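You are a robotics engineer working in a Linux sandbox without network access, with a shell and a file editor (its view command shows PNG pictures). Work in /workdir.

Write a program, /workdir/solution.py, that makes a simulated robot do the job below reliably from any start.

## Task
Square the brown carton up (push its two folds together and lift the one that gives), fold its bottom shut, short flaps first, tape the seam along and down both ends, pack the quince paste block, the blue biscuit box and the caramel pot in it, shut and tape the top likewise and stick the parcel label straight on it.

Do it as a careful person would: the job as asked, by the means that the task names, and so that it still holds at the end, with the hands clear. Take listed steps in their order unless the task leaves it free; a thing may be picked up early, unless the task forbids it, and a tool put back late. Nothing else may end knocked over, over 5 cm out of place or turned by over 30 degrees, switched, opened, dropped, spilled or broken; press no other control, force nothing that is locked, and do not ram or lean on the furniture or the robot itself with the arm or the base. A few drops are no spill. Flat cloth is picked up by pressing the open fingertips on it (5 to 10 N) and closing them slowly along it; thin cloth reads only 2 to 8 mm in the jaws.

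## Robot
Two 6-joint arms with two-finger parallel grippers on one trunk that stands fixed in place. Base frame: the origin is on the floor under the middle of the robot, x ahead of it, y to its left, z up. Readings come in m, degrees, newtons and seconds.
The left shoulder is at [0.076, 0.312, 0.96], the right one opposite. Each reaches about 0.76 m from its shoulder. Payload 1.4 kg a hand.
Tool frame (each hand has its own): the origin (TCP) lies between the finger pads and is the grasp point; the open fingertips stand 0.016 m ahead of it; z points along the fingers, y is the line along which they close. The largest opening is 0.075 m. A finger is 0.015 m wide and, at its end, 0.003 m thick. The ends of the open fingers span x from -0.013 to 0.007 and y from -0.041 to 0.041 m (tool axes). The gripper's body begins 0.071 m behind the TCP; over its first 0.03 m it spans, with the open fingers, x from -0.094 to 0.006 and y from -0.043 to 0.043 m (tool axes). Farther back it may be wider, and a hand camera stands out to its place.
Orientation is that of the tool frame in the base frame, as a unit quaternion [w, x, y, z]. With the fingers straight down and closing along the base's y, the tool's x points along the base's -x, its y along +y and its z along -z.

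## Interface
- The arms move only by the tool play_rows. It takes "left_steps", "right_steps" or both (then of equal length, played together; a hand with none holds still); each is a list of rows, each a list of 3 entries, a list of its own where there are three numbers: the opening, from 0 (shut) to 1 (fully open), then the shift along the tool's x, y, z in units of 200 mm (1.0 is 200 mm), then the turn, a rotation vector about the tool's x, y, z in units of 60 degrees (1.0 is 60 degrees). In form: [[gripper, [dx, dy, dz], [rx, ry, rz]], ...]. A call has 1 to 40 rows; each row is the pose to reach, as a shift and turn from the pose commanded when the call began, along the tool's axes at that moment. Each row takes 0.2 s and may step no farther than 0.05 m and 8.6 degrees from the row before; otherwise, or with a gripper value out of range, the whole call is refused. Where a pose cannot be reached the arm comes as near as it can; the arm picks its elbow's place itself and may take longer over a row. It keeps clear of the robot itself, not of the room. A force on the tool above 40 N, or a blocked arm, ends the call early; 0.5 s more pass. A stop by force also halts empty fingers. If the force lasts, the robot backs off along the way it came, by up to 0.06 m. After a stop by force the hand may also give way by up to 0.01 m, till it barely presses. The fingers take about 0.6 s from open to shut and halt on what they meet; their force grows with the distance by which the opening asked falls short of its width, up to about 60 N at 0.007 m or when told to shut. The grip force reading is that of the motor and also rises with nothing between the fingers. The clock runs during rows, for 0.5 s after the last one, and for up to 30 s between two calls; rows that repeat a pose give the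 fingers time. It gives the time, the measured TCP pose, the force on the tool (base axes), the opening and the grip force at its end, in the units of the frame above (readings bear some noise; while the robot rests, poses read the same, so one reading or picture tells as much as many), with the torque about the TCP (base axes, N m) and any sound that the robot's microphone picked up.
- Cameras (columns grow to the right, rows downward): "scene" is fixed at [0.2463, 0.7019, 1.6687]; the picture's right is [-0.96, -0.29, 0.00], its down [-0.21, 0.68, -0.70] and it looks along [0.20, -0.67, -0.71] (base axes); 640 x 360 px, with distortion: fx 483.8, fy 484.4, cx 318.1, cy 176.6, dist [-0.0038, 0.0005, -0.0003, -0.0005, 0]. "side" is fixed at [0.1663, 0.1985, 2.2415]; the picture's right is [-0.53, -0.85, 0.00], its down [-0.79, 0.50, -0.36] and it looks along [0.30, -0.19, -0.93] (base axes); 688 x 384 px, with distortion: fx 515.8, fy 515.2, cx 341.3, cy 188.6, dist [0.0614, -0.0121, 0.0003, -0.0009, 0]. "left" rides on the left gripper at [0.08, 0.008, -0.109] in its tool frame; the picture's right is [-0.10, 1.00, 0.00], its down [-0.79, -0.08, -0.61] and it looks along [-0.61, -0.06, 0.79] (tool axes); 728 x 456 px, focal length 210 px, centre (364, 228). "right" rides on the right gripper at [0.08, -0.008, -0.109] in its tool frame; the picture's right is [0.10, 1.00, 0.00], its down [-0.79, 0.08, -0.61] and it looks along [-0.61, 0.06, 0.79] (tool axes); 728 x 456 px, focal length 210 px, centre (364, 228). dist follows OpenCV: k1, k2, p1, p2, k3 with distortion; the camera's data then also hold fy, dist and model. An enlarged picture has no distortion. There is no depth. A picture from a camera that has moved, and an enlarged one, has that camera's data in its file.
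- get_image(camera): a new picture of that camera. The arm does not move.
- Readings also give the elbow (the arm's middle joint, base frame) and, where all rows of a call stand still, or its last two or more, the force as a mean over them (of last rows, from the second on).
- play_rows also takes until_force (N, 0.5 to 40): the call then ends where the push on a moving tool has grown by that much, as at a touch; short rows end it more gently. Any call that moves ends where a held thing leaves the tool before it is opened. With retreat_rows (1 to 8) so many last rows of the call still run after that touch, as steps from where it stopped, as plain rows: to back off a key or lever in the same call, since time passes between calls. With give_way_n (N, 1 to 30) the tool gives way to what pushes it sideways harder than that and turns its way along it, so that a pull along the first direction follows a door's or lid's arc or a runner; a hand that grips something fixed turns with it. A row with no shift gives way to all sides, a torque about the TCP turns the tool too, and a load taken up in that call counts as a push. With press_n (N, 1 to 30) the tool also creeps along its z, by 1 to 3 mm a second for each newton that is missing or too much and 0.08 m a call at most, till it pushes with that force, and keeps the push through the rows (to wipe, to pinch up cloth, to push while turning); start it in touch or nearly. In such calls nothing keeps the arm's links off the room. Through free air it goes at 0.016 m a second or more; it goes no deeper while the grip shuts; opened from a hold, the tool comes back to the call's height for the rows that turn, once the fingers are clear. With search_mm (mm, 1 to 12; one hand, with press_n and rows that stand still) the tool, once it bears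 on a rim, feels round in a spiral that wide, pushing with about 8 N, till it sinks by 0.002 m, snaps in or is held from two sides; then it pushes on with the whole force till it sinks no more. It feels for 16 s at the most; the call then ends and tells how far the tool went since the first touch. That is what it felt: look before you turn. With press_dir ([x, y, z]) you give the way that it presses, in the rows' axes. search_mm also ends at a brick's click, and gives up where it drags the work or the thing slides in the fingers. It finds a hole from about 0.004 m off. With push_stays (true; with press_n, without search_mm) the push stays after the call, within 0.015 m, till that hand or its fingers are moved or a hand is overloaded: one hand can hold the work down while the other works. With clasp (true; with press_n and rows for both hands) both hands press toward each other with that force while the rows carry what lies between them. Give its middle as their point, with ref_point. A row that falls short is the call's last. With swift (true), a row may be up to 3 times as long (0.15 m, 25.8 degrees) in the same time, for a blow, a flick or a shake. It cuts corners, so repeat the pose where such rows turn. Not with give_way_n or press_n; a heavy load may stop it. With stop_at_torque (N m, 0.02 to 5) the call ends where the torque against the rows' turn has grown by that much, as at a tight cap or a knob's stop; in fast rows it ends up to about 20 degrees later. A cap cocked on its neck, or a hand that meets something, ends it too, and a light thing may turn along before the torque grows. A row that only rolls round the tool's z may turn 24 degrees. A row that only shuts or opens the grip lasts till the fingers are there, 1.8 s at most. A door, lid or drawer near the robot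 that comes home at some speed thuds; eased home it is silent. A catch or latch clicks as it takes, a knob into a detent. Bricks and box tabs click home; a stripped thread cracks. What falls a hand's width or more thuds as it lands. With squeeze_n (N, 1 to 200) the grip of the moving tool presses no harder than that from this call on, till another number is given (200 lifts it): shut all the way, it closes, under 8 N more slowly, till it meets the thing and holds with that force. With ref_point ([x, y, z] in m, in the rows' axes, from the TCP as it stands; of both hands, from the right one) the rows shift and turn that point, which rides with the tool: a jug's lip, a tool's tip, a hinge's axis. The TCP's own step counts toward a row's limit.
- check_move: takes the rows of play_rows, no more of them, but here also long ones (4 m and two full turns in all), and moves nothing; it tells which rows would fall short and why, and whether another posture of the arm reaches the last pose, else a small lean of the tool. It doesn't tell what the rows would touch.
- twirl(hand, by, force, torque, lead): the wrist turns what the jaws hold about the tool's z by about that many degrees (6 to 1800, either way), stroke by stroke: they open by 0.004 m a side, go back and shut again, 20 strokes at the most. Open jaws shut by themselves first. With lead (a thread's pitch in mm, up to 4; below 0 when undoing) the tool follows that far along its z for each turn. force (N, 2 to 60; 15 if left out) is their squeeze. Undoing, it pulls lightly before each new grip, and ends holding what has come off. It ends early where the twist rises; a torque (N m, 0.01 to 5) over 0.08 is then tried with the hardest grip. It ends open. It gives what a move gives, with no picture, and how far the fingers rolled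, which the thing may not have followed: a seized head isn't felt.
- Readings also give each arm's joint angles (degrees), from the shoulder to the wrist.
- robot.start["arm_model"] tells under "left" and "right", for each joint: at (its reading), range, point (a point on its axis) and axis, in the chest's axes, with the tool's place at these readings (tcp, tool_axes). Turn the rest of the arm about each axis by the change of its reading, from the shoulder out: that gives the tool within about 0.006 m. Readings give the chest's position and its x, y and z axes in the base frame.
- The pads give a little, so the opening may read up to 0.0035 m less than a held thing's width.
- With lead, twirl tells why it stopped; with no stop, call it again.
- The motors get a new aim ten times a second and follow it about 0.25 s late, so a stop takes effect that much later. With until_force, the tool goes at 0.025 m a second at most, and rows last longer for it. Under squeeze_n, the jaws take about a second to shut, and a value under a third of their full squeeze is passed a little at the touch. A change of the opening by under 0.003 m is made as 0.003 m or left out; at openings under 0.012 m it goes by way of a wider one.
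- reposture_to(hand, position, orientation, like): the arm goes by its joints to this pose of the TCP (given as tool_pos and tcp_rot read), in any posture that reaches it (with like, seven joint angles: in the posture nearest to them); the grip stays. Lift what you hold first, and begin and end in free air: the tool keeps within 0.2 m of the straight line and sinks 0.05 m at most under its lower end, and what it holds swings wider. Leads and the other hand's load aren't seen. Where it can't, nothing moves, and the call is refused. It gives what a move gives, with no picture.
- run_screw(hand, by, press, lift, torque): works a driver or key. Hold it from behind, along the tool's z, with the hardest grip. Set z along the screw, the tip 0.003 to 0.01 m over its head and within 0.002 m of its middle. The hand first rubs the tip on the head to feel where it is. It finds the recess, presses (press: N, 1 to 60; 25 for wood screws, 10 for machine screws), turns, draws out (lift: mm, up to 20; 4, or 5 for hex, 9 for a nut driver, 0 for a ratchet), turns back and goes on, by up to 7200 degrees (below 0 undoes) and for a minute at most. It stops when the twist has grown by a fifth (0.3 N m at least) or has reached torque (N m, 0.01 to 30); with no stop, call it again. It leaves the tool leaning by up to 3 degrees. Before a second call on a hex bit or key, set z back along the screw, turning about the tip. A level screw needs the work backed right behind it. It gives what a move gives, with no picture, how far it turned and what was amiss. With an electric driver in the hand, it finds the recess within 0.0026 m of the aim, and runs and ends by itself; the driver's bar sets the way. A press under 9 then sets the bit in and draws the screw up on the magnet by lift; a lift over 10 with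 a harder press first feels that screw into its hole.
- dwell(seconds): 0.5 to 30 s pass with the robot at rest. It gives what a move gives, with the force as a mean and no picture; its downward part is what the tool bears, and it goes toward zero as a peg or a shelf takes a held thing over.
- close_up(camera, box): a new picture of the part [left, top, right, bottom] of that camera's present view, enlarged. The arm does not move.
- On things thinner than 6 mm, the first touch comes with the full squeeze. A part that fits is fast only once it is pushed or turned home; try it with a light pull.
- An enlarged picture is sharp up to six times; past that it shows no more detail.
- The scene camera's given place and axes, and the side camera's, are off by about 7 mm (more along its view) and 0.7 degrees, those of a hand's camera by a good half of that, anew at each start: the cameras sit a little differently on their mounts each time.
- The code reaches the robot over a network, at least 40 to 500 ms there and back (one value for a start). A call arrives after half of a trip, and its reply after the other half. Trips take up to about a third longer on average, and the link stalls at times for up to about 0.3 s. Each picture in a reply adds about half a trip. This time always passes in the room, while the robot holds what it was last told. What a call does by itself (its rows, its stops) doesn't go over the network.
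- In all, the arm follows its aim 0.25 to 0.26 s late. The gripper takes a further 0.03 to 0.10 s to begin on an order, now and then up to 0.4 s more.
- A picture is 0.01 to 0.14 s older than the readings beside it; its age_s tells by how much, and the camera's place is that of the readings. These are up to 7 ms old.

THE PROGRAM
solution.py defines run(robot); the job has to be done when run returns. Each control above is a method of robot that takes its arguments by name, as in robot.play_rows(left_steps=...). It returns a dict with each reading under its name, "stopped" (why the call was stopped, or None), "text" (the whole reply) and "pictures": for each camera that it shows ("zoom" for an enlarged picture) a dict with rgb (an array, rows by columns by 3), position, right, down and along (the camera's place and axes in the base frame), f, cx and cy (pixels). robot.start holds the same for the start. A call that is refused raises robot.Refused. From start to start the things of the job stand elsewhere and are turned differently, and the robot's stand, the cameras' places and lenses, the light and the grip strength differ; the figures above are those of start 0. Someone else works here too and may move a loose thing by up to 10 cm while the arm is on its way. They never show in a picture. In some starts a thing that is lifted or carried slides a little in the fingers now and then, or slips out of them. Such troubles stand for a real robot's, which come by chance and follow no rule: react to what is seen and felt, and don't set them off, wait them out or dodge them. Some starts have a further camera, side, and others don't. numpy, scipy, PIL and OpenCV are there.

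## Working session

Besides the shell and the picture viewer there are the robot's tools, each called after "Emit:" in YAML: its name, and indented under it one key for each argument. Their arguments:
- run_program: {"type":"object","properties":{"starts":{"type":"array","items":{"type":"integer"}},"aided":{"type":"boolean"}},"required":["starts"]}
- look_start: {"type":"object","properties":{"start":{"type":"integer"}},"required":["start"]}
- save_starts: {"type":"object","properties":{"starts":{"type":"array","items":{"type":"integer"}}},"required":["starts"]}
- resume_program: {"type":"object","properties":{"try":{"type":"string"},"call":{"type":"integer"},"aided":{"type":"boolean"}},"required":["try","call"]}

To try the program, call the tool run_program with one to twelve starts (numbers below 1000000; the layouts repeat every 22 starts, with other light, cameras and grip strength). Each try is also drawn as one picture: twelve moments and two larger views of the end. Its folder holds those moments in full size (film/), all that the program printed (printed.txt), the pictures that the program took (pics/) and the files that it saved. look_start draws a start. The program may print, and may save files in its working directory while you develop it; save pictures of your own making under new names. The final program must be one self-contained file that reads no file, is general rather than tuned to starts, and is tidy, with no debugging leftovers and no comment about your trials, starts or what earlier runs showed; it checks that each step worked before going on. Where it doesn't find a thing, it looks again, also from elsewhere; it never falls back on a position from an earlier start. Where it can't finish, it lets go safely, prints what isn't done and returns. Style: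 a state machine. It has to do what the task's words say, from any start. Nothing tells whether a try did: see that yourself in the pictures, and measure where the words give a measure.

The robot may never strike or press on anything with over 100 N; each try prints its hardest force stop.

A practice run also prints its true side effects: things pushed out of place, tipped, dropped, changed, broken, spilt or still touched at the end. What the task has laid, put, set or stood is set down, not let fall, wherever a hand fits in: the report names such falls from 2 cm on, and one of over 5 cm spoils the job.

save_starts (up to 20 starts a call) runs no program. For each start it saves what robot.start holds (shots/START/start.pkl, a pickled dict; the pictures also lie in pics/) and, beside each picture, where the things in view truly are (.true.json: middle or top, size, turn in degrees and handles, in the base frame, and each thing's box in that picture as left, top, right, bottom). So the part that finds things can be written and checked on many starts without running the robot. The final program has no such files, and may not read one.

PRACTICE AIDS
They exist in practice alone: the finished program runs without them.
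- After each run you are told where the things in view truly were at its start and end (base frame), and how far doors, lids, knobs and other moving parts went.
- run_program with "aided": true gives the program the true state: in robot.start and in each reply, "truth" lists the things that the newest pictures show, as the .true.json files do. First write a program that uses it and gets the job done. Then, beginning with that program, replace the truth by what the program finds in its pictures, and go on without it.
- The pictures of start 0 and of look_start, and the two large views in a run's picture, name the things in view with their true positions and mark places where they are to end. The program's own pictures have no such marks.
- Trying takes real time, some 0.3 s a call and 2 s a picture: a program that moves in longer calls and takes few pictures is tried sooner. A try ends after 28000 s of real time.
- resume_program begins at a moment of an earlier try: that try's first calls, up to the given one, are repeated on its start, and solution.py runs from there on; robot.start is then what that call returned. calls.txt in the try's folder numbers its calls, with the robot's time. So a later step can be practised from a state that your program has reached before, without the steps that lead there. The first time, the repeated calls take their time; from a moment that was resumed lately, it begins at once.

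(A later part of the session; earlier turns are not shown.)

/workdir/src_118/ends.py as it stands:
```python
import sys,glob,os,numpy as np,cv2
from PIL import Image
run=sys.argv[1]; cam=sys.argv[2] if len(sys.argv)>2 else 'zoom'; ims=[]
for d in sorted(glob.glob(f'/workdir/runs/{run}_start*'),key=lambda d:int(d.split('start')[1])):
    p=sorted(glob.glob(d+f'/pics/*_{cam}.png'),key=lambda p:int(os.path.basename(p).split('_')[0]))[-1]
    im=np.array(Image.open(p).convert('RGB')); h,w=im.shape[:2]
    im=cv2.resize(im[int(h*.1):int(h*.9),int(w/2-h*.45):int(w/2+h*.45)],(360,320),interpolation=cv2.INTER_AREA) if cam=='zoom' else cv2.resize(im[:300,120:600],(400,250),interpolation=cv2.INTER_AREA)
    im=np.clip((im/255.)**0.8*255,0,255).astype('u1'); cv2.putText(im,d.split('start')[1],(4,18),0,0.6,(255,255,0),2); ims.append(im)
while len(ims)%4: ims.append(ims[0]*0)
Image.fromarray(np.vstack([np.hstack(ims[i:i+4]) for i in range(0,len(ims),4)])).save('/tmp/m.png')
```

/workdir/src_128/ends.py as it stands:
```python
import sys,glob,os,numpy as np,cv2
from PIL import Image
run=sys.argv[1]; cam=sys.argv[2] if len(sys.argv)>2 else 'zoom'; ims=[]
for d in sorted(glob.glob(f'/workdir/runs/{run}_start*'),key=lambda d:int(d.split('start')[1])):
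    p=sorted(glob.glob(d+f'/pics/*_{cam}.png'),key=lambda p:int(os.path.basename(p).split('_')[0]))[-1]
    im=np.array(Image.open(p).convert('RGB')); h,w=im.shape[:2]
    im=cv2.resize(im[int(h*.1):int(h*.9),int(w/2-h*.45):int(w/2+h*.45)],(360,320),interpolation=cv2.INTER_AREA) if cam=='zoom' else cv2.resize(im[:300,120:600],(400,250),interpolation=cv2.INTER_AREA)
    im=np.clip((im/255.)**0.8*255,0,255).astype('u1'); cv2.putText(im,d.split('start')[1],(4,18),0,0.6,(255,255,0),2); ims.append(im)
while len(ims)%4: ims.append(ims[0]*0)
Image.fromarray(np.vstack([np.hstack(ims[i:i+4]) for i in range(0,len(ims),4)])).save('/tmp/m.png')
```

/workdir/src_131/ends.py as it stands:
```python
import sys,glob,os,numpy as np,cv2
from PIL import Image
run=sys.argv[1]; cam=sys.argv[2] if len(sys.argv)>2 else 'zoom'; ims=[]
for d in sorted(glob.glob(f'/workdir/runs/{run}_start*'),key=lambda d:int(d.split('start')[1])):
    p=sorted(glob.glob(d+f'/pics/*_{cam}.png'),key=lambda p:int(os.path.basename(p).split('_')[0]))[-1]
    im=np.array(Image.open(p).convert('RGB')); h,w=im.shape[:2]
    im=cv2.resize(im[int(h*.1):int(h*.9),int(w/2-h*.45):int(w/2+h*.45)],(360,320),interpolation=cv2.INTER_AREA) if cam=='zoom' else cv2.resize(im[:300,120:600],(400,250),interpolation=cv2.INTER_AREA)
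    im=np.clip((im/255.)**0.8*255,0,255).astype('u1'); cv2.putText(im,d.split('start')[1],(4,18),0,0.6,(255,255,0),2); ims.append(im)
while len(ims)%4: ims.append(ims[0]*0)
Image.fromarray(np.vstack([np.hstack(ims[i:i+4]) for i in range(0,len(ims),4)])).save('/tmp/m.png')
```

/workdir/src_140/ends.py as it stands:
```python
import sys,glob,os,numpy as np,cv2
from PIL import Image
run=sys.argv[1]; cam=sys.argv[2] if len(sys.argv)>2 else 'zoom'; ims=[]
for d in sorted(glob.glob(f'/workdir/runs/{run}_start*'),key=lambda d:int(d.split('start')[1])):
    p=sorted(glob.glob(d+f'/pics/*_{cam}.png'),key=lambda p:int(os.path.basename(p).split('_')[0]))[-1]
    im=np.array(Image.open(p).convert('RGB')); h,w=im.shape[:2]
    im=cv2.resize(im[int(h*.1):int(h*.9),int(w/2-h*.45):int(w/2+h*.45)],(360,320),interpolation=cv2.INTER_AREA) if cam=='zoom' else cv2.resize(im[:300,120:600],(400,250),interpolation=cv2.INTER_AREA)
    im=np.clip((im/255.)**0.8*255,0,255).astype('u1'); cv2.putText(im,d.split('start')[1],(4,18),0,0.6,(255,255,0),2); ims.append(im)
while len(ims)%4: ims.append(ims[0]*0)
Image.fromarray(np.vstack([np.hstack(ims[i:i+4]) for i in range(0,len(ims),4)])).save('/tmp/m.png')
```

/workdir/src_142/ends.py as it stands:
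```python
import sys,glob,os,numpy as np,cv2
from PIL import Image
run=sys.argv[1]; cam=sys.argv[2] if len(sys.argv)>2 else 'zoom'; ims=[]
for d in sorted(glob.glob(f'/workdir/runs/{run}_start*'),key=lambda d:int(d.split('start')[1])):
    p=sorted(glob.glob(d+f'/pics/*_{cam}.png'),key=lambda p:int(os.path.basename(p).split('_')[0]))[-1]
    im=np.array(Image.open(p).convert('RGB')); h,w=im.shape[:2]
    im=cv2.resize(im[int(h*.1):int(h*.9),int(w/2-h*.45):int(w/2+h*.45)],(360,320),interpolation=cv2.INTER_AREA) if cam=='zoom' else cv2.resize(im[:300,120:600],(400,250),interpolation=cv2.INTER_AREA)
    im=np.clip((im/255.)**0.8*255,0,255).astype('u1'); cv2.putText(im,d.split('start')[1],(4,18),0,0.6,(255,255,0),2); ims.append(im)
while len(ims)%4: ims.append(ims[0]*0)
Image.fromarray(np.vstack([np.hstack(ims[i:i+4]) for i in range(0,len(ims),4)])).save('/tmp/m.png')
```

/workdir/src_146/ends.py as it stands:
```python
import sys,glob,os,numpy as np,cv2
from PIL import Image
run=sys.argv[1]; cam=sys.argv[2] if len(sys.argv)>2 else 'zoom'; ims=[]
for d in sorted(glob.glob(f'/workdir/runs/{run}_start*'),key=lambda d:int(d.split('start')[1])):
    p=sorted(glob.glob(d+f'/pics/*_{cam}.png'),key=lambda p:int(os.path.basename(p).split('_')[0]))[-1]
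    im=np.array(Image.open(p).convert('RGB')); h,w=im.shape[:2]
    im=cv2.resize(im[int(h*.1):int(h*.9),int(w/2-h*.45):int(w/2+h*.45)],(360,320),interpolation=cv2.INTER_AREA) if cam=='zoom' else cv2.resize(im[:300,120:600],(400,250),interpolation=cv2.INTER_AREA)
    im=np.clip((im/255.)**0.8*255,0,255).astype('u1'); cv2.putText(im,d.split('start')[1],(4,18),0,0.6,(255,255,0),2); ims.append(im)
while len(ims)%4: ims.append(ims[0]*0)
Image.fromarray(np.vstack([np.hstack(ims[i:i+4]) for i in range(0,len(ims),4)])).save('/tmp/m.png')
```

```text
truly, at the start (base frame, m): brown carton middle [0.452, -0.273, 0.742], turned -72.0 degrees; quince paste block middle [0.382, -0.014, 0.758], turned -116.0 degrees; brown carton inside top [0.409, -0.287, 0.813], turned -72.0 degrees; blue biscuit box middle [0.452, 0.155, 0.761], turned -137.0 degrees; caramel pot middle [0.536, 0.048, 0.764], turned -176.0 degrees; parcel label middle [0.684, -0.047, 0.815], turned -108.0 degrees; brown carton left bottom flap middle [0.362, -0.266, 0.748], turned to 0.0 degrees (shut 90.0, open 0.0); brown carton front bottom flap middle [0.37, -0.3, 0.742], turned to 0.0 degrees (shut 90.0, open 0.0); brown carton left wall middle [0.441, -0.24, 0.748], turned to 2.0 degrees (shut 90.0, open 0.0); brown carton back bottom flap middle [0.413, -0.433, 0.751], turned to 0.0 degrees (shut 90.0, open 0.0); brown carton back wall middle [0.495, -0.406, 0.751], turned to 178.0 degrees (shut 90.0, open 0.0); brown carton left top flap middle [0.519, -0.214, 0.748], turned to 0.0 degrees (shut 90.0, open 0.0); brown carton front top flap middle [0.534, -0.246, 0.742], turned to 0.0 degrees (shut 90.0, open 0.0); brown carton back top flap middle [0.577, -0.379, 0.751], turned to 0.0 degrees (shut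 90.0, open 0.0)
truly, at the end (base frame, m): brown carton middle [0.496, -0.105, 0.792], turned -7.0 degrees; quince paste block middle [0.511, -0.18, 0.806], turned -8.0 degrees; brown carton inside top [0.487, -0.176, 0.748], turned -7.0 degrees; caramel pot middle [0.429, -0.173, 0.771], turned 87.0 degrees; parcel label middle [0.491, -0.147, 0.845], turned -96.0 degrees; brown carton left top flap middle [0.417, -0.167, 0.839], turned to 89.9 degrees (shut 90.0, open 0.0); brown carton back top flap middle [0.483, -0.213, 0.843], turned to 90.2 degrees (shut 90.0, open 0.0); brown carton left wall middle [0.381, -0.163, 0.792], turned to 89.7 degrees (shut 90.0, open 0.0); brown carton back wall middle [0.478, -0.248, 0.792], turned to 90.3 degrees (shut 90.0, open 0.0); brown carton front top flap middle [0.492, -0.141, 0.843], turned to 90.2 degrees (shut 90.0, open 0.0); brown carton right top flap middle [0.558, -0.186, 0.839], turned to 89.9 degrees (shut 90.0, open 0.0); brown carton left bottom flap middle [0.417, -0.167, 0.745], turned to 89.7 degrees (shut 90.0, open 0.0); brown carton back bottom flap middle [0.483, -0.213, 0.742], turned to 90.0 degrees (shut 90.0, open 0.0); brown carton right wall middle [0.593, -0.19, 0.792], turned to 89.7 degrees (shut 90.0, open 0.0); brown carton front bottom flap middle [0.492, -0.141, 0.742], turned to 90.0 degrees (shut 90.0, open 0.0); brown carton right bottom flap middle [0.558, -0.186, 0.745], turned to 89.7 degrees (shut 90.0, open 0.0)
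truly, parts that move: brown carton left bottom flap turns from 90 (shut) to 0 (open) degrees: 0 at the start, 0 to 117.4 on the way, 89.7 at the end; brown carton front bottom flap turns from 90 (shut) to 0 (open) degrees: 0 at the start, -1.4 to 90.4 on the way, 90 at the end; brown carton left wall turns from 90 (shut) to 0 (open) degrees: 2 at the start, 2 to 135 on the way, 89.7 at the end; brown carton back bottom flap turns from 90 (shut) to 0 (open) degrees: 0 at the start, -12.9 to 90.4 on the way, 90 at the end; brown carton back wall turns from 90 (shut) to 0 (open) degrees: 178 at the start, 45 to 178 on the way, 90.3 at the end; brown carton left top flap turns from 90 (shut) to 0 (open) degrees: 0 at the start, -74.2 to 117.8 on the way, 89.9 at the end; brown carton front top flap turns from 90 (shut) to 0 (open) degrees: 0 at the start, -23.6 to 90.4 on the way, 90.2 at the end; brown carton back top flap turns from 90 (shut) to 0 (open) degrees: 0 at the start, -17.8 to 90.4 on the way, 90.2 at the end
The job is done.

start 204: the program ran to its end; ended at 888 s after 508 calls; force stops 0; side effects: none; picture: runs/146_start204/film.png
truly, at the start (base frame, m): quince paste block middle [0.386, 0.178, 0.758], turned -8.0 degrees; brown carton inside top [0.45, -0.156, 0.813], turned -119.0 degrees; blue biscuit box middle [0.517, 0.248, 0.761], turned 111.0 degrees; caramel pot middle [0.55, 0.028, 0.764], turned -96.0 degrees; parcel label middle [0.678, 0.137, 0.815], turned -62.0 degrees; brown carton back bottom flap middle [0.345, -0.258, 0.751], turned to 0.0 degrees (shut 90.0, open 0.0); brown carton right bottom flap middle [0.331, -0.29, 0.744], turned to -0.0 degrees (shut 90.0, open 0.0); brown carton front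 bottom flap middle [0.413, -0.136, 0.742], turned to 0.0 degrees (shut 90.0, open 0.0); brown carton left bottom flap middle [0.434, -0.107, 0.748], turned to 0.0 degrees (shut 90.0, open 0.0); brown carton back wall middle [0.421, -0.3, 0.751], turned to 178.0 degrees (shut 90.0, open 0.0); brown carton right wall middle [0.403, -0.331, 0.744], turned to 2.0 degrees (shut 90.0, open 0.0); brown carton left wall middle [0.506, -0.147, 0.748], turned to 2.0 degrees (shut 90.0, open 0.0); brown carton back top flap middle [0.496, -0.342, 0.751], turned to 0.0 degrees (shut 90.0, open 0.0); brown carton right top flap middle [0.475, -0.371, 0.744], turned to -0.0 degrees (shut 90.0, open 0.0); brown carton front top flap middle [0.564, -0.22, 0.742], turned to 0.0 degrees (shut 90.0, open 0.0); brown carton left top flap middle [0.578, -0.188, 0.748], turned to 0.0 degrees (shut 90.0, open 0.0)
truly, at the end (base frame, m): brown carton middle [0.505, -0.106, 0.792], turned -9.0 degrees; quince paste block middle [0.514, -0.181, 0.806], turned 172.0 degrees; brown carton inside top [0.494, -0.177, 0.748], turned -9.0 degrees; blue biscuit box middle [0.523, -0.182, 0.768], turned 171.0 degrees; caramel pot middle [0.43, -0.172, 0.771], turned -135.0 degrees; parcel label middle [0.502, -0.149, 0.845], turned -97.0 degrees; brown carton left top flap middle [0.424, -0.166, 0.839], turned to 89.9 degrees (shut 90.0, open 0.0); brown carton back top flap middle [0.489, -0.213, 0.843], turned to 90.2 degrees (shut 90.0, open 0.0); brown carton back wall middle [0.483, -0.248, 0.792], turned to 90.3 degrees (shut 90.0, open 0.0); brown carton left wall middle [0.388, -0.16, 0.792], turned to 89.7 degrees (shut 90.0, open 0.0); brown carton front top flap middle [0.499, -0.141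, 0.843], turned to 90.3 degrees (shut 90.0, open 0.0); brown carton right top flap middle [0.564, -0.188, 0.839], turned to 89.9 degrees (shut 90.0, open 0.0); brown carton left bottom flap middle [0.424, -0.166, 0.745], turned to 89.7 degrees (shut 90.0, open 0.0); brown carton back bottom flap middle [0.489, -0.213, 0.742], turned to 90.0 degrees (shut 90.0, open 0.0); brown carton right wall middle [0.599, -0.194, 0.792], turned to 89.7 degrees (shut 90.0, open 0.0); brown carton front bottom flap middle [0.499, -0.141, 0.742], turned to 90.0 degrees (shut 90.0, open 0.0)
truly, parts that move: brown carton back bottom flap turns from 90 (shut) to 0 (open) degrees: 0 at the start, -12.5 to 90.4 on the way, 90 at the end; brown carton right bottom flap turns from 90 (shut) to 0 (open) degrees: -0 at the start, -0 to 117.7 on the way, 89.7 at the end; brown carton front bottom flap turns from 90 (shut) to 0 (open) degrees: 0 at the start, -1.3 to 90.4 on the way, 90 at the end; brown carton left bottom flap turns from 90 (shut) to 0 (open) degrees: 0 at the start, 0 to 117.5 on the way, 89.7 at the end; brown carton back wall turns from 90 (shut) to 0 (open) degrees: 178 at the start, 45 to 178 on the way, 90.3 at the end; brown carton right wall turns from 90 (shut) to 0 (open) degrees: 2 at the start, 2 to 135 on the way, 89.7 at the end; brown carton left wall turns from 90 (shut) to 0 (open) degrees: 2 at the start, 2 to 135 on the way, 89.7 at the end; brown carton back top flap turns from 90 (shut) to 0 (open) degrees: 0 at the start, -15.4 to 90.4 on the way, 90.2 at the end
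The job is done.

start 205: the program ran to its end; ended at 1068 s after 572 calls; force stops 0; side effects: none; picture: runs/146_start205/film.png
truly, at the start (base frame, m): brown carton middle [0.415, -0.142, 0.742], turned -82.0 degrees; quince paste block middle [0.509, 0.036, 0.758], turned -140.0 degrees; brown carton inside top [0.371, -0.148, 0.813], turned -82.0 degrees; blue biscuit box middle [0.568, 0.183, 0.761], turned -59.0 degrees; caramel pot middle [0.398, 0.159, 0.764], turned 95.0 degrees; parcel label middle [0.699, 0.11, 0.815], turned -101.0 degrees; brown carton left bottom flap middle [0.329, -0.118, 0.748], turned to 0.0 degrees (shut 90.0, open 0.0); brown carton front bottom flap middle [0.33, -0.153, 0.742], turned to 0.0 degrees (shut 90.0, open 0.0); brown carton left wall middle [0.411, -0.107, 0.748], turned to 2.0 degrees (shut 90.0, open 0.0); brown carton back bottom flap middle [0.348, -0.292, 0.751], turned to 0.0 degrees (shut 90.0, open 0.0); brown carton back wall middle [0.434, -0.28, 0.751], turned to 178.0 degrees (shut 90.0, open 0.0); brown carton left top flap middle [0.492, -0.096, 0.748], turned to 0.0 degrees (shut 90.0, open 0.0); brown carton front top flap middle [0.501, -0.13, 0.742], turned to 0.0 degrees (shut 90.0, open 0.0); brown carton back top flap middle [0.52, -0.269, 0.751], turned to 0.0 degrees (shut 90.0, open 0.0)
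truly, at the end (base frame, m): brown carton middle [0.485, -0.166, 0.792], turned -16.0 degrees; quince paste block middle [0.481, -0.24, 0.806], turned -17.0 degrees; brown carton inside top [0.465, -0.235, 0.748], turned -16.0 degrees; blue biscuit box middle [0.508, -0.248, 0.769], turned 164.0 degrees; caramel pot middle [0.404, -0.217, 0.771], turned 91.0 degrees; parcel label middle [0.474, -0.205, 0.845], turned -106.0 degrees; brown carton back top flap middle [0.455, -0.269, 0.843], turned to 90.2 degrees (shut 90.0, open 0.0); brown carton left top flap middle [0.397, -0.215, 0.839], turned to 89.9 degrees (shut 90.0, open 0.0); brown carton back wall middle [0.445, -0.304, 0.792], turned to 90.0 degrees (shut 90.0, open 0.0); brown carton front top flap middle [0.475, -0.2, 0.843], turned to 90.2 degrees (shut 90.0, open 0.0); brown carton left wall middle [0.362, -0.205, 0.792], turned to 90.0 degrees (shut 90.0, open 0.0); brown carton right top flap middle [0.533, -0.255, 0.839], turned to 89.9 degrees (shut 90.0, open 0.0); brown carton left bottom flap middle [0.397, -0.215, 0.745], turned to 89.7 degrees (shut 90.0, open 0.0); brown carton back bottom flap middle [0.455, -0.269, 0.742], turned to 90.0 degrees (shut 90.0, open 0.0); brown carton right wall middle [0.567, -0.265, 0.792], turned to 90.0 degrees (shut 90.0, open 0.0); brown carton front bottom flap middle [0.475, -0.2, 0.742], turned to 90.0 degrees (shut 90.0, open 0.0)
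truly, parts that move: brown carton left bottom flap turns from 90 (shut) to 0 (open) degrees: 0 at the start, 0 to 117.3 on the way, 89.7 at the end; brown carton front bottom flap turns from 90 (shut) to 0 (open) degrees: 0 at the start, 0 to 90.3 on the way, 90 at the end; brown carton left wall turns from 90 (shut) to 0 (open) degrees: 2 at the start, 2 to 135 on the way, 90 at the end; brown carton back bottom flap turns from 90 (shut) to 0 (open) degrees: 0 at the start, -11.6 to 90.4 on the way, 90 at the end; brown carton back wall turns from 90 (shut) to 0 (open) degrees: 178 at the start, 45 to 178 on the way, 90 at the end; brown carton left top flap turns from 90 (shut) to 0 (open) degrees: 0 at the start, -80.8 to 117.2 on the way, 89.9 at the end; brown carton front top flap turns from 90 (shut) to 0 (open) degrees: 0 at the start, -16.8 to 90.4 on the way, 90.2 at the end; brown carton back top flap turns from 90 (shut) to 0 (open) degrees: 0 at the start, -15.4 to 90.4 on the way, 90.2 at the end
square: the tube doesn't open between the hands
The job is done.

start 206: the program ran to its end; ended at 1166 s after 652 calls; force stops 0; side effects: none; picture: runs/146_start206/film.png
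truly, at the start (base frame, m): brown carton middle [0.541, -0.153, 0.742], turned -90.0 degrees; quince paste block middle [0.768, 0.151, 0.758], turned 88.0 degrees; brown carton inside top [0.496, -0.153, 0.813], turned -90.0 degrees; blue biscuit box middle [0.496, 0.056, 0.761], turned -56.0 degrees; caramel pot middle [0.485, 0.167, 0.764], turned -101.0 degrees; parcel label middle [0.756, -0.034, 0.815], turned -100.0 degrees; brown carton back bottom flap middle [0.455, -0.293, 0.751], turned to 0.0 degrees (shut 90.0, open 0.0); brown carton front bottom flap middle [0.454, -0.153, 0.742], turned to 0.0 degrees (shut 90.0, open 0.0); brown carton left bottom flap middle [0.458, -0.118, 0.748], turned to 0.0 degrees (shut 90.0, open 0.0); brown carton back wall middle [0.541, -0.293, 0.751], turned to 178.0 degrees (shut 90.0, open 0.0); brown carton left wall middle [0.541, -0.118, 0.748], turned to 2.0 degrees (shut 90.0, open 0.0); brown carton back top flap middle [0.628, -0.292, 0.751], turned to 0.0 degrees (shut 90.0, open 0.0); brown carton front top flap middle [0.627, -0.152, 0.742], turned to 0.0 degrees (shut 90.0, open 0.0); brown carton left top flap middle [0.623, -0.117, 0.748], turned to 0.0 degrees (shut 90.0, open 0.0)
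truly, at the end (base frame, m): brown carton middle [0.509, -0.153, 0.792], turned -15.0 degrees; quince paste block middle [0.51, -0.229, 0.806], turned -15.0 degrees; brown carton inside top [0.49, -0.222, 0.748], turned -15.0 degrees; blue biscuit box middle [0.52, -0.232, 0.768], turned 165.0 degrees; parcel label middle [0.503, -0.195, 0.845], turned -104.0 degrees; brown carton left top flap middle [0.422, -0.204, 0.839], turned to 89.9 degrees (shut 90.0, open 0.0); brown carton back top flap middle [0.481, -0.258, 0.843], turned to 90.2 degrees (shut 90.0, open 0.0); brown carton left wall middle [0.387, -0.195, 0.792], turned to 89.9 degrees (shut 90.0, open 0.0); brown carton back wall middle [0.472, -0.292, 0.792], turned to 90.1 degrees (shut 90.0, open 0.0); brown carton front top flap middle [0.5, -0.188, 0.843], turned to 90.2 degrees (shut 90.0, open 0.0); brown carton right top flap middle [0.559, -0.241, 0.839], turned to 89.9 degrees (shut 90.0, open 0.0); brown carton left bottom flap middle [0.422, -0.204, 0.745], turned to 89.7 degrees (shut 90.0, open 0.0); brown carton back bottom flap middle [0.481, -0.258, 0.742], turned to 90.0 degrees (shut 90.0, open 0.0); brown carton right wall middle [0.594, -0.25, 0.792], turned to 89.9 degrees (shut 90.0, open 0.0); brown carton front bottom flap middle [0.5, -0.188, 0.742], turned to 90.0 degrees (shut 90.0, open 0.0); brown carton right bottom flap middle [0.559, -0.241, 0.745], turned to 89.7 degrees (shut 90.0, open 0.0)
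truly, parts that move: brown carton back bottom flap turns from 90 (shut) to 0 (open) degrees: 0 at the start, -11.9 to 90.3 on the way, 90 at the end; brown carton front bottom flap turns from 90 (shut) to 0 (open) degrees: 0 at the start, -2 to 90.3 on the way, 90 at the end; brown carton left bottom flap turns from 90 (shut) to 0 (open) degrees: 0 at the start, 0 to 118 on the way, 89.7 at the end; brown carton back wall turns from 90 (shut) to 0 (open) degrees: 178 at the start, 45 to 178 on the way, 90.1 at the end; brown carton left wall turns from 90 (shut) to 0 (open) degrees: 2 at the start, 2 to 135 on the way, 89.9 at the end; brown carton back top flap turns from 90 (shut) to 0 (open) degrees: 0 at the start, -13.6 to 90.4 on the way, 90.2 at the end; brown carton front top flap turns from 90 (shut) to 0 (open) degrees: 0 at the start, -23.1 to 90.4 on the way, 90.2 at the end; brown carton left top flap turns from 90 (shut) to 0 (open) degrees: 0 at the start, -76 to 117.7 on the way, 89.9 at the end
The job is done.

start 207: the program ran to its end; ended at 1144 s after 657 calls; force stops 0; side effects: none; picture: runs/146_start207/film.png
truly, at the start (base frame, m): brown carton middle [0.526, -0.291, 0.742], turned -65.0 degrees; quince paste block middle [0.567, -0.072, 0.758], turned 159.0 degrees; brown carton inside top [0.485, -0.31, 0.813], turned -65.0 degrees; blue biscuit box middle [0.532, 0.201, 0.761], turned -177.0 degrees; caramel pot middle [0.506, 0.053, 0.764], turned 170.0 degrees; parcel label middle [0.722, 0.013, 0.815], turned -65.0 degrees; brown carton left bottom flap middle [0.436, -0.294, 0.748], turned to 0.0 degrees (shut 90.0, open 0.0); brown carton front bottom flap middle [0.448, -0.328, 0.742],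 turned to 0.0 degrees (shut 90.0, open 0.0); brown carton left wall middle [0.511, -0.259, 0.748], turned to 2.0 degrees (shut 90.0, open 0.0); brown carton left top flap middle [0.585, -0.224, 0.748], turned to 0.0 degrees (shut 90.0, open 0.0); brown carton front top flap middle [0.604, -0.254, 0.742], turned to 0.0 degrees (shut 90.0, open 0.0); brown carton back bottom flap middle [0.507, -0.454, 0.751], turned to 0.0 degrees (shut 90.0, open 0.0); brown carton back wall middle [0.585, -0.418, 0.751], turned to 178.0 degrees (shut 90.0, open 0.0); brown carton right bottom flap middle [0.526, -0.484, 0.744], turned to -0.0 degrees (shut 90.0, open 0.0); brown carton right wall middle [0.6, -0.45, 0.744], turned to 2.0 degrees (shut 90.0, open 0.0); brown carton back top flap middle [0.663, -0.381, 0.751], turned to 0.0 degrees (shut 90.0, open 0.0)
truly, at the end (base frame, m): brown carton middle [0.517, -0.143, 0.792], turned -15.0 degrees; quince paste block middle [0.515, -0.218, 0.806], turned -15.0 degrees; brown carton inside top [0.499, -0.213, 0.748], turned -15.0 degrees; blue biscuit box middle [0.544, -0.226, 0.769], turned -15.0 degrees; caramel pot middle [0.437, -0.202, 0.771], turned 155.0 degrees; parcel label middle [0.509, -0.189, 0.845], turned -105.0 degrees; brown carton left top flap middle [0.43, -0.195, 0.839], turned to 89.9 degrees (shut 90.0, open 0.0); brown carton back top flap middle [0.489, -0.248, 0.843], turned to 90.2 degrees (shut 90.0, open 0.0); brown carton left wall middle [0.395, -0.186, 0.792], turned to 89.9 degrees (shut 90.0, open 0.0); brown carton back wall middle [0.48, -0.282, 0.792], turned to 90.1 degrees (shut 90.0, open 0.0); brown carton front top flap middle [0.508, -0.178, 0.843], turned to 90.2 degrees (shut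 90.0, open 0.0); brown carton right top flap middle [0.567, -0.231, 0.839], turned to 89.9 degrees (shut 90.0, open 0.0); brown carton left bottom flap middle [0.43, -0.195, 0.745], turned to 89.7 degrees (shut 90.0, open 0.0); brown carton back bottom flap middle [0.489, -0.248, 0.742], turned to 90.0 degrees (shut 90.0, open 0.0); brown carton right wall middle [0.602, -0.24, 0.792], turned to 89.9 degrees (shut 90.0, open 0.0); brown carton front bottom flap middle [0.508, -0.178, 0.742], turned to 90.0 degrees (shut 90.0, open 0.0)
truly, parts that move: brown carton left bottom flap turns from 90 (shut) to 0 (open) degrees: 0 at the start, -0.1 to 115.7 on the way, 89.7 at the end; brown carton front bottom flap turns from 90 (shut) to 0 (open) degrees: 0 at the start, -1 to 90.4 on the way, 90 at the end; brown carton left wall turns from 90 (shut) to 0 (open) degrees: 2 at the start, 2 to 135 on the way, 89.9 at the end; brown carton left top flap turns from 90 (shut) to 0 (open) degrees: 0 at the start, -74.9 to 117.7 on the way, 89.9 at the end; brown carton front top flap turns from 90 (shut) to 0 (open) degrees: 0 at the start, -20.8 to 90.4 on the way, 90.2 at the end; brown carton back bottom flap turns from 90 (shut) to 0 (open) degrees: 0 at the start, -11.8 to 90.3 on the way, 90 at the end; brown carton back wall turns from 90 (shut) to 0 (open) degrees: 178 at the start, 45 to 178 on the way, 90.1 at the end; brown carton right bottom flap turns from 90 (shut) to 0 (open) degrees: -0 at the start, -0 to 117.2 on the way, 89.7 at the end
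The job is done.

start 210: the program ran to its end; ended at 1008 s after 563 calls; force stops 0; side effects: none; picture: runs/146_start210/film.png
truly, at the start (base frame, m): brown carton middle [0.411, -0.28, 0.742], turned -92.0 degrees; quince paste block middle [0.375, -0.099, 0.758], turned 145.0 degrees; brown carton inside top [0.367, -0.279, 0.813], turned -92.0 degrees; blue biscuit box middle [0.512, -0.082, 0.761], turned -44.0 degrees; caramel pot middle [0.483, 0.109, 0.764], turned -102.0 degrees; parcel label middle [0.651, -0.144, 0.815], turned -88.0 degrees; brown carton left bottom flap middle [0.33, -0.242, 0.748], turned to 0.0 degrees (shut 90.0, open 0.0); brown carton front bottom flap middle [0.325, -0.277, 0.742], turned to 0.0 degrees (shut 90.0, open 0.0); brown carton left wall middle [0.413, -0.245, 0.748], turned to 2.0 degrees (shut 90.0, open 0.0); brown carton back bottom flap middle [0.32, -0.417, 0.751], turned to 0.0 degrees (shut 90.0, open 0.0); brown carton back wall middle [0.406, -0.42, 0.751], turned to 178.0 degrees (shut 90.0, open 0.0); brown carton left top flap middle [0.495, -0.248, 0.748], turned to 0.0 degrees (shut 90.0, open 0.0); brown carton front top flap middle [0.498, -0.284, 0.742], turned to 0.0 degrees (shut 90.0, open 0.0); brown carton right wall middle [0.405, -0.455, 0.744], turned to 2.0 degrees (shut 90.0, open 0.0); brown carton back top flap middle [0.492, -0.423, 0.751], turned to 0.0 degrees (shut 90.0, open 0.0); label feeder middle [0.677, -0.144, 0.777], turned -88.0 degrees
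truly, at the end (base frame, m): brown carton middle [0.502, -0.186, 0.792], turned -19.0 degrees; quince paste block middle [0.496, -0.262, 0.806], turned -19.0 degrees; brown carton inside top [0.478, -0.254, 0.748], turned -19.0 degrees; blue biscuit box middle [0.506, -0.265, 0.768], turned 161.0 degrees; caramel pot middle [0.417, -0.234, 0.771], turned -169.0 degrees; parcel label middle [0.49, -0.228, 0.845], turned -108.0 degrees; brown carton left top flap middle [0.411, -0.231, 0.839], turned to 89.9 degrees (shut 90.0, open 0.0); brown carton back top flap middle [0.467, -0.288, 0.843], turned to 90.2 degrees (shut 90.0, open 0.0); brown carton front top flap middle [0.49, -0.22, 0.843], turned to 90.2 degrees (shut 90.0, open 0.0); brown carton left wall middle [0.378, -0.219, 0.792], turned to 89.6 degrees (shut 90.0, open 0.0); brown carton back wall middle [0.456, -0.322, 0.792], turned to 90.4 degrees (shut 90.0, open 0.0); brown carton right top flap middle [0.546, -0.277, 0.839], turned to 89.9 degrees (shut 90.0, open 0.0); brown carton left bottom flap middle [0.411, -0.231, 0.745], turned to 89.7 degrees (shut 90.0, open 0.0); brown carton back bottom flap middle [0.467, -0.288, 0.742], turned to 90.0 degrees (shut 90.0, open 0.0); brown carton right wall middle [0.58, -0.289, 0.792], turned to 89.6 degrees (shut 90.0, open 0.0); brown carton front bottom flap middle [0.49, -0.22, 0.742], turned to 90.0 degrees (shut 90.0, open 0.0)
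truly, parts that move: brown carton left bottom flap turns from 90 (shut) to 0 (open) degrees: 0 at the start, 0 to 117.4 on the way, 89.7 at the end; brown carton front bottom flap turns from 90 (shut) to 0 (open) degrees: 0 at the start, -0.1 to 90.4 on the way, 90 at the end; brown carton left wall turns from 90 (shut) to 0 (open) degrees: 2 at the start, 2 to 135 on the way, 89.6 at the end; brown carton back bottom flap turns from 90 (shut) to 0 (open) degrees: 0 at the start, -12.6 to 90.4 on the way, 90 at the end; brown carton back wall turns from 90 (shut) to 0 (open) degrees: 178 at the start, 45 to 178 on the way, 90.4 at the end; brown carton left top flap turns from 90 (shut) to 0 (open) degrees: 0 at the start, -81.2 to 116.9 on the way, 89.9 at the end; brown carton front top flap turns from 90 (shut) to 0 (open) degrees: 0 at the start, -19.7 to 90.4 on the way, 90.2 at the end; brown carton right wall turns from 90 (shut) to 0 (open) degrees: 2 at the start, 2 to 135 on the way, 89.6 at the end
The job is done.

start 211: the program ran to its end; ended at 941 s after 528 calls; force stops 0; side effects: none; picture: runs/146_start211/film.png
truly, at the start (base frame, m): brown carton middle [0.475, -0.08, 0.742], turned -90.0 degrees; quince paste block middle [0.361, 0.182, 0.758], turned -178.0 degrees; brown carton inside top [0.43, -0.08, 0.813], turned -90.0 degrees; blue biscuit box middle [0.61, 0.275, 0.761], turned -114.0 degrees; caramel pot middle [0.45, 0.358, 0.764], turned 125.0 degrees; parcel label middle [0.665, 0.11, 0.815], turned -90.0 degrees; brown carton front bottom flap middle [0.389, -0.08, 0.742], turned to 0.0 degrees (shut 90.0, open 0.0); brown carton left bottom flap middle [0.393, -0.045, 0.748], turned to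 0.0 degrees (shut 90.0, open 0.0); brown carton back bottom flap middle [0.389, -0.22, 0.751], turned to 0.0 degrees (shut 90.0, open 0.0); brown carton right bottom flap middle [0.393, -0.255, 0.744], turned to -0.0 degrees (shut 90.0, open 0.0); brown carton left wall middle [0.475, -0.045, 0.748], turned to 2.0 degrees (shut 90.0, open 0.0); brown carton back wall middle [0.475, -0.22, 0.751], turned to 178.0 degrees (shut 90.0, open 0.0); brown carton right wall middle [0.475, -0.255, 0.744], turned to 2.0 degrees (shut 90.0, open 0.0); brown carton left top flap middle [0.557, -0.045, 0.748], turned to 0.0 degrees (shut 90.0, open 0.0); brown carton front top flap middle [0.561, -0.08, 0.742], turned to 0.0 degrees (shut 90.0, open 0.0); brown carton back top flap middle [0.561, -0.22, 0.751], turned to 0.0 degrees (shut 90.0, open 0.0)
truly, at the end (base frame, m): brown carton middle [0.498, -0.11, 0.792], turned -9.0 degrees; quince paste block middle [0.519, -0.188, 0.807], turned -7.0 degrees; brown carton inside top [0.487, -0.181, 0.748], turned -9.0 degrees; blue biscuit box middle [0.512, -0.189, 0.767], turned 172.0 degrees; caramel pot middle [0.422, -0.176, 0.771], turned 11.0 degrees; parcel label middle [0.494, -0.154, 0.845], turned -99.0 degrees; brown carton left top flap middle [0.417, -0.17, 0.839], turned to 89.9 degrees (shut 90.0, open 0.0); brown carton back top flap middle [0.483, -0.217, 0.843], turned to 90.2 degrees (shut 90.0, open 0.0); brown carton back wall middle [0.478, -0.252, 0.792], turned to 90.9 degrees (shut 90.0, open 0.0); brown carton left wall middle [0.382, -0.165, 0.792], turned to 89.1 degrees (shut 90.0, open 0.0); brown carton front top flap middle [0.492, -0.145, 0.843], turned to 90.2 degrees (shut 90.0, open 0.0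); brown carton right top flap middle [0.558, -0.192, 0.839], turned to 89.9 degrees (shut 90.0, open 0.0); brown carton left bottom flap middle [0.417, -0.17, 0.745], turned to 89.7 degrees (shut 90.0, open 0.0); brown carton back bottom flap middle [0.483, -0.217, 0.742], turned to 90.0 degrees (shut 90.0, open 0.0); red tape gun middle [0.511, -0.475, 0.769], turned 7.0 degrees; brown carton right wall middle [0.593, -0.197, 0.792], turned to 89.1 degrees (shut 90.0, open 0.0)
truly, parts that move: brown carton front bottom flap turns from 90 (shut) to 0 (open) degrees: 0 at the start, -1.4 to 90.4 on the way, 90 at the end; brown carton left bottom flap turns from 90 (shut) to 0 (open) degrees: 0 at the start, 0 to 118.1 on the way, 89.7 at the end; brown carton back bottom flap turns from 90 (shut) to 0 (open) degrees: 0 at the start, -11.7 to 90.4 on the way, 90 at the end; brown carton right bottom flap turns from 90 (shut) to 0 (open) degrees: -0 at the start, -0 to 117.2 on the way, 89.7 at the end; brown carton left wall turns from 90 (shut) to 0 (open) degrees: 2 at the start, 2 to 135 on the way, 89.1 at the end; brown carton back wall turns from 90 (shut) to 0 (open) degrees: 178 at the start, 45 to 178 on the way, 90.9 at the end; brown carton right wall turns from 90 (shut) to 0 (open) degrees: 2 at the start, 2 to 135 on the way, 89.1 at the end; brown carton left top flap turns from 90 (shut) to 0 (open) degrees: 0 at the start, -77.7 to 117.5 on the way, 89.9 at the end
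The job is done.
```

```bash
cd /workdir/src; python3 ends.py 146; ls -la /tmp/m.png; cmp /workdir/solution.py /workdir/solution_146.py && echo same; cat /workdir/runs/146_start198/printed.txt | head -60; ls /workdir/runs/146_start198 /workdir/runs/146_start198/pics | head -120
```

```text
-rw-r--r-- 1 agent agent 1662402 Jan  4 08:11 /tmp/m.png
same
shove: the carton has moved
shove: the carton has moved
shove: the carton has moved
tape: the carton has moved
shove: the carton has moved
tape: the carton has moved
shove: the carton has moved
tape: the carton has moved
tape: the carton has moved
tape: the carton has moved
tape: the carton has moved
Given up at 'tape'. Not done: bottom taped, caramel pot packed, biscuit box packed, quince paste block packed, top taped, labelled.
/workdir/runs/146_start198:
calls.txt
film
film.png
pics
printed.txt
solution.py

/workdir/runs/146_start198/pics:
000_left.json
000_left.png
000_right.json
000_right.png
000_scene.json
000_scene.png
000_side.json
000_side.png
004_scene.json
004_scene.png
005_right.json
005_right.png
006_left.json
006_left.png
007_side.json
007_side.png
009_right.json
009_right.png
010_left.json
010_left.png
013_right.json
013_right.png
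014_left.json
014_left.png
016_right.json
016_right.png
017_left.json
017_left.png
020_right.json
020_right.png
021_left.json
021_left.png
023_right.json
023_right.png
024_left.json
024_left.png
027_scene.json
027_scene.png
028_right.json
028_right.png
029_left.json
029_left.png
030_side.json
030_side.png
032_right.json
032_right.png
033_left.json
033_left.png
036_right.json
036_right.png
037_left.json
037_left.png
039_right.json
039_right.png
040_left.json
040_left.png
044_left.json
044_left.png
049_left.json
049_left.png
055_left.json
055_left.png
065_left.json
065_left.png
068_left.json
068_left.png
071_left.json
071_left.png
078_left.json
078_left.png
086_left.json
086_left.png
088_zoom.json
088_zoom.png
089_left.json
089_left.png
090_right.json
090_right.png
093_zoom.json
093_zoom.png
094_left.json
094_left.png
095_right.json
095_right.png
100_zoom.json
100_zoom.png
101_left.json
101_left.png
102_right.json
102_right.png
105_zoom.json
105_zoom.png
106_left.json
106_left.png
107_right.json
107_right.png
125_zoom.json
125_zoom.png
126_left.json
126_left.png
127_right.json
127_right.png
130_zoom.json
130_zoom.png
131_right.json
131_right.png
143_zoom.json
143_zoom.png
144_left.json
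144_left.png
145_right.json
```

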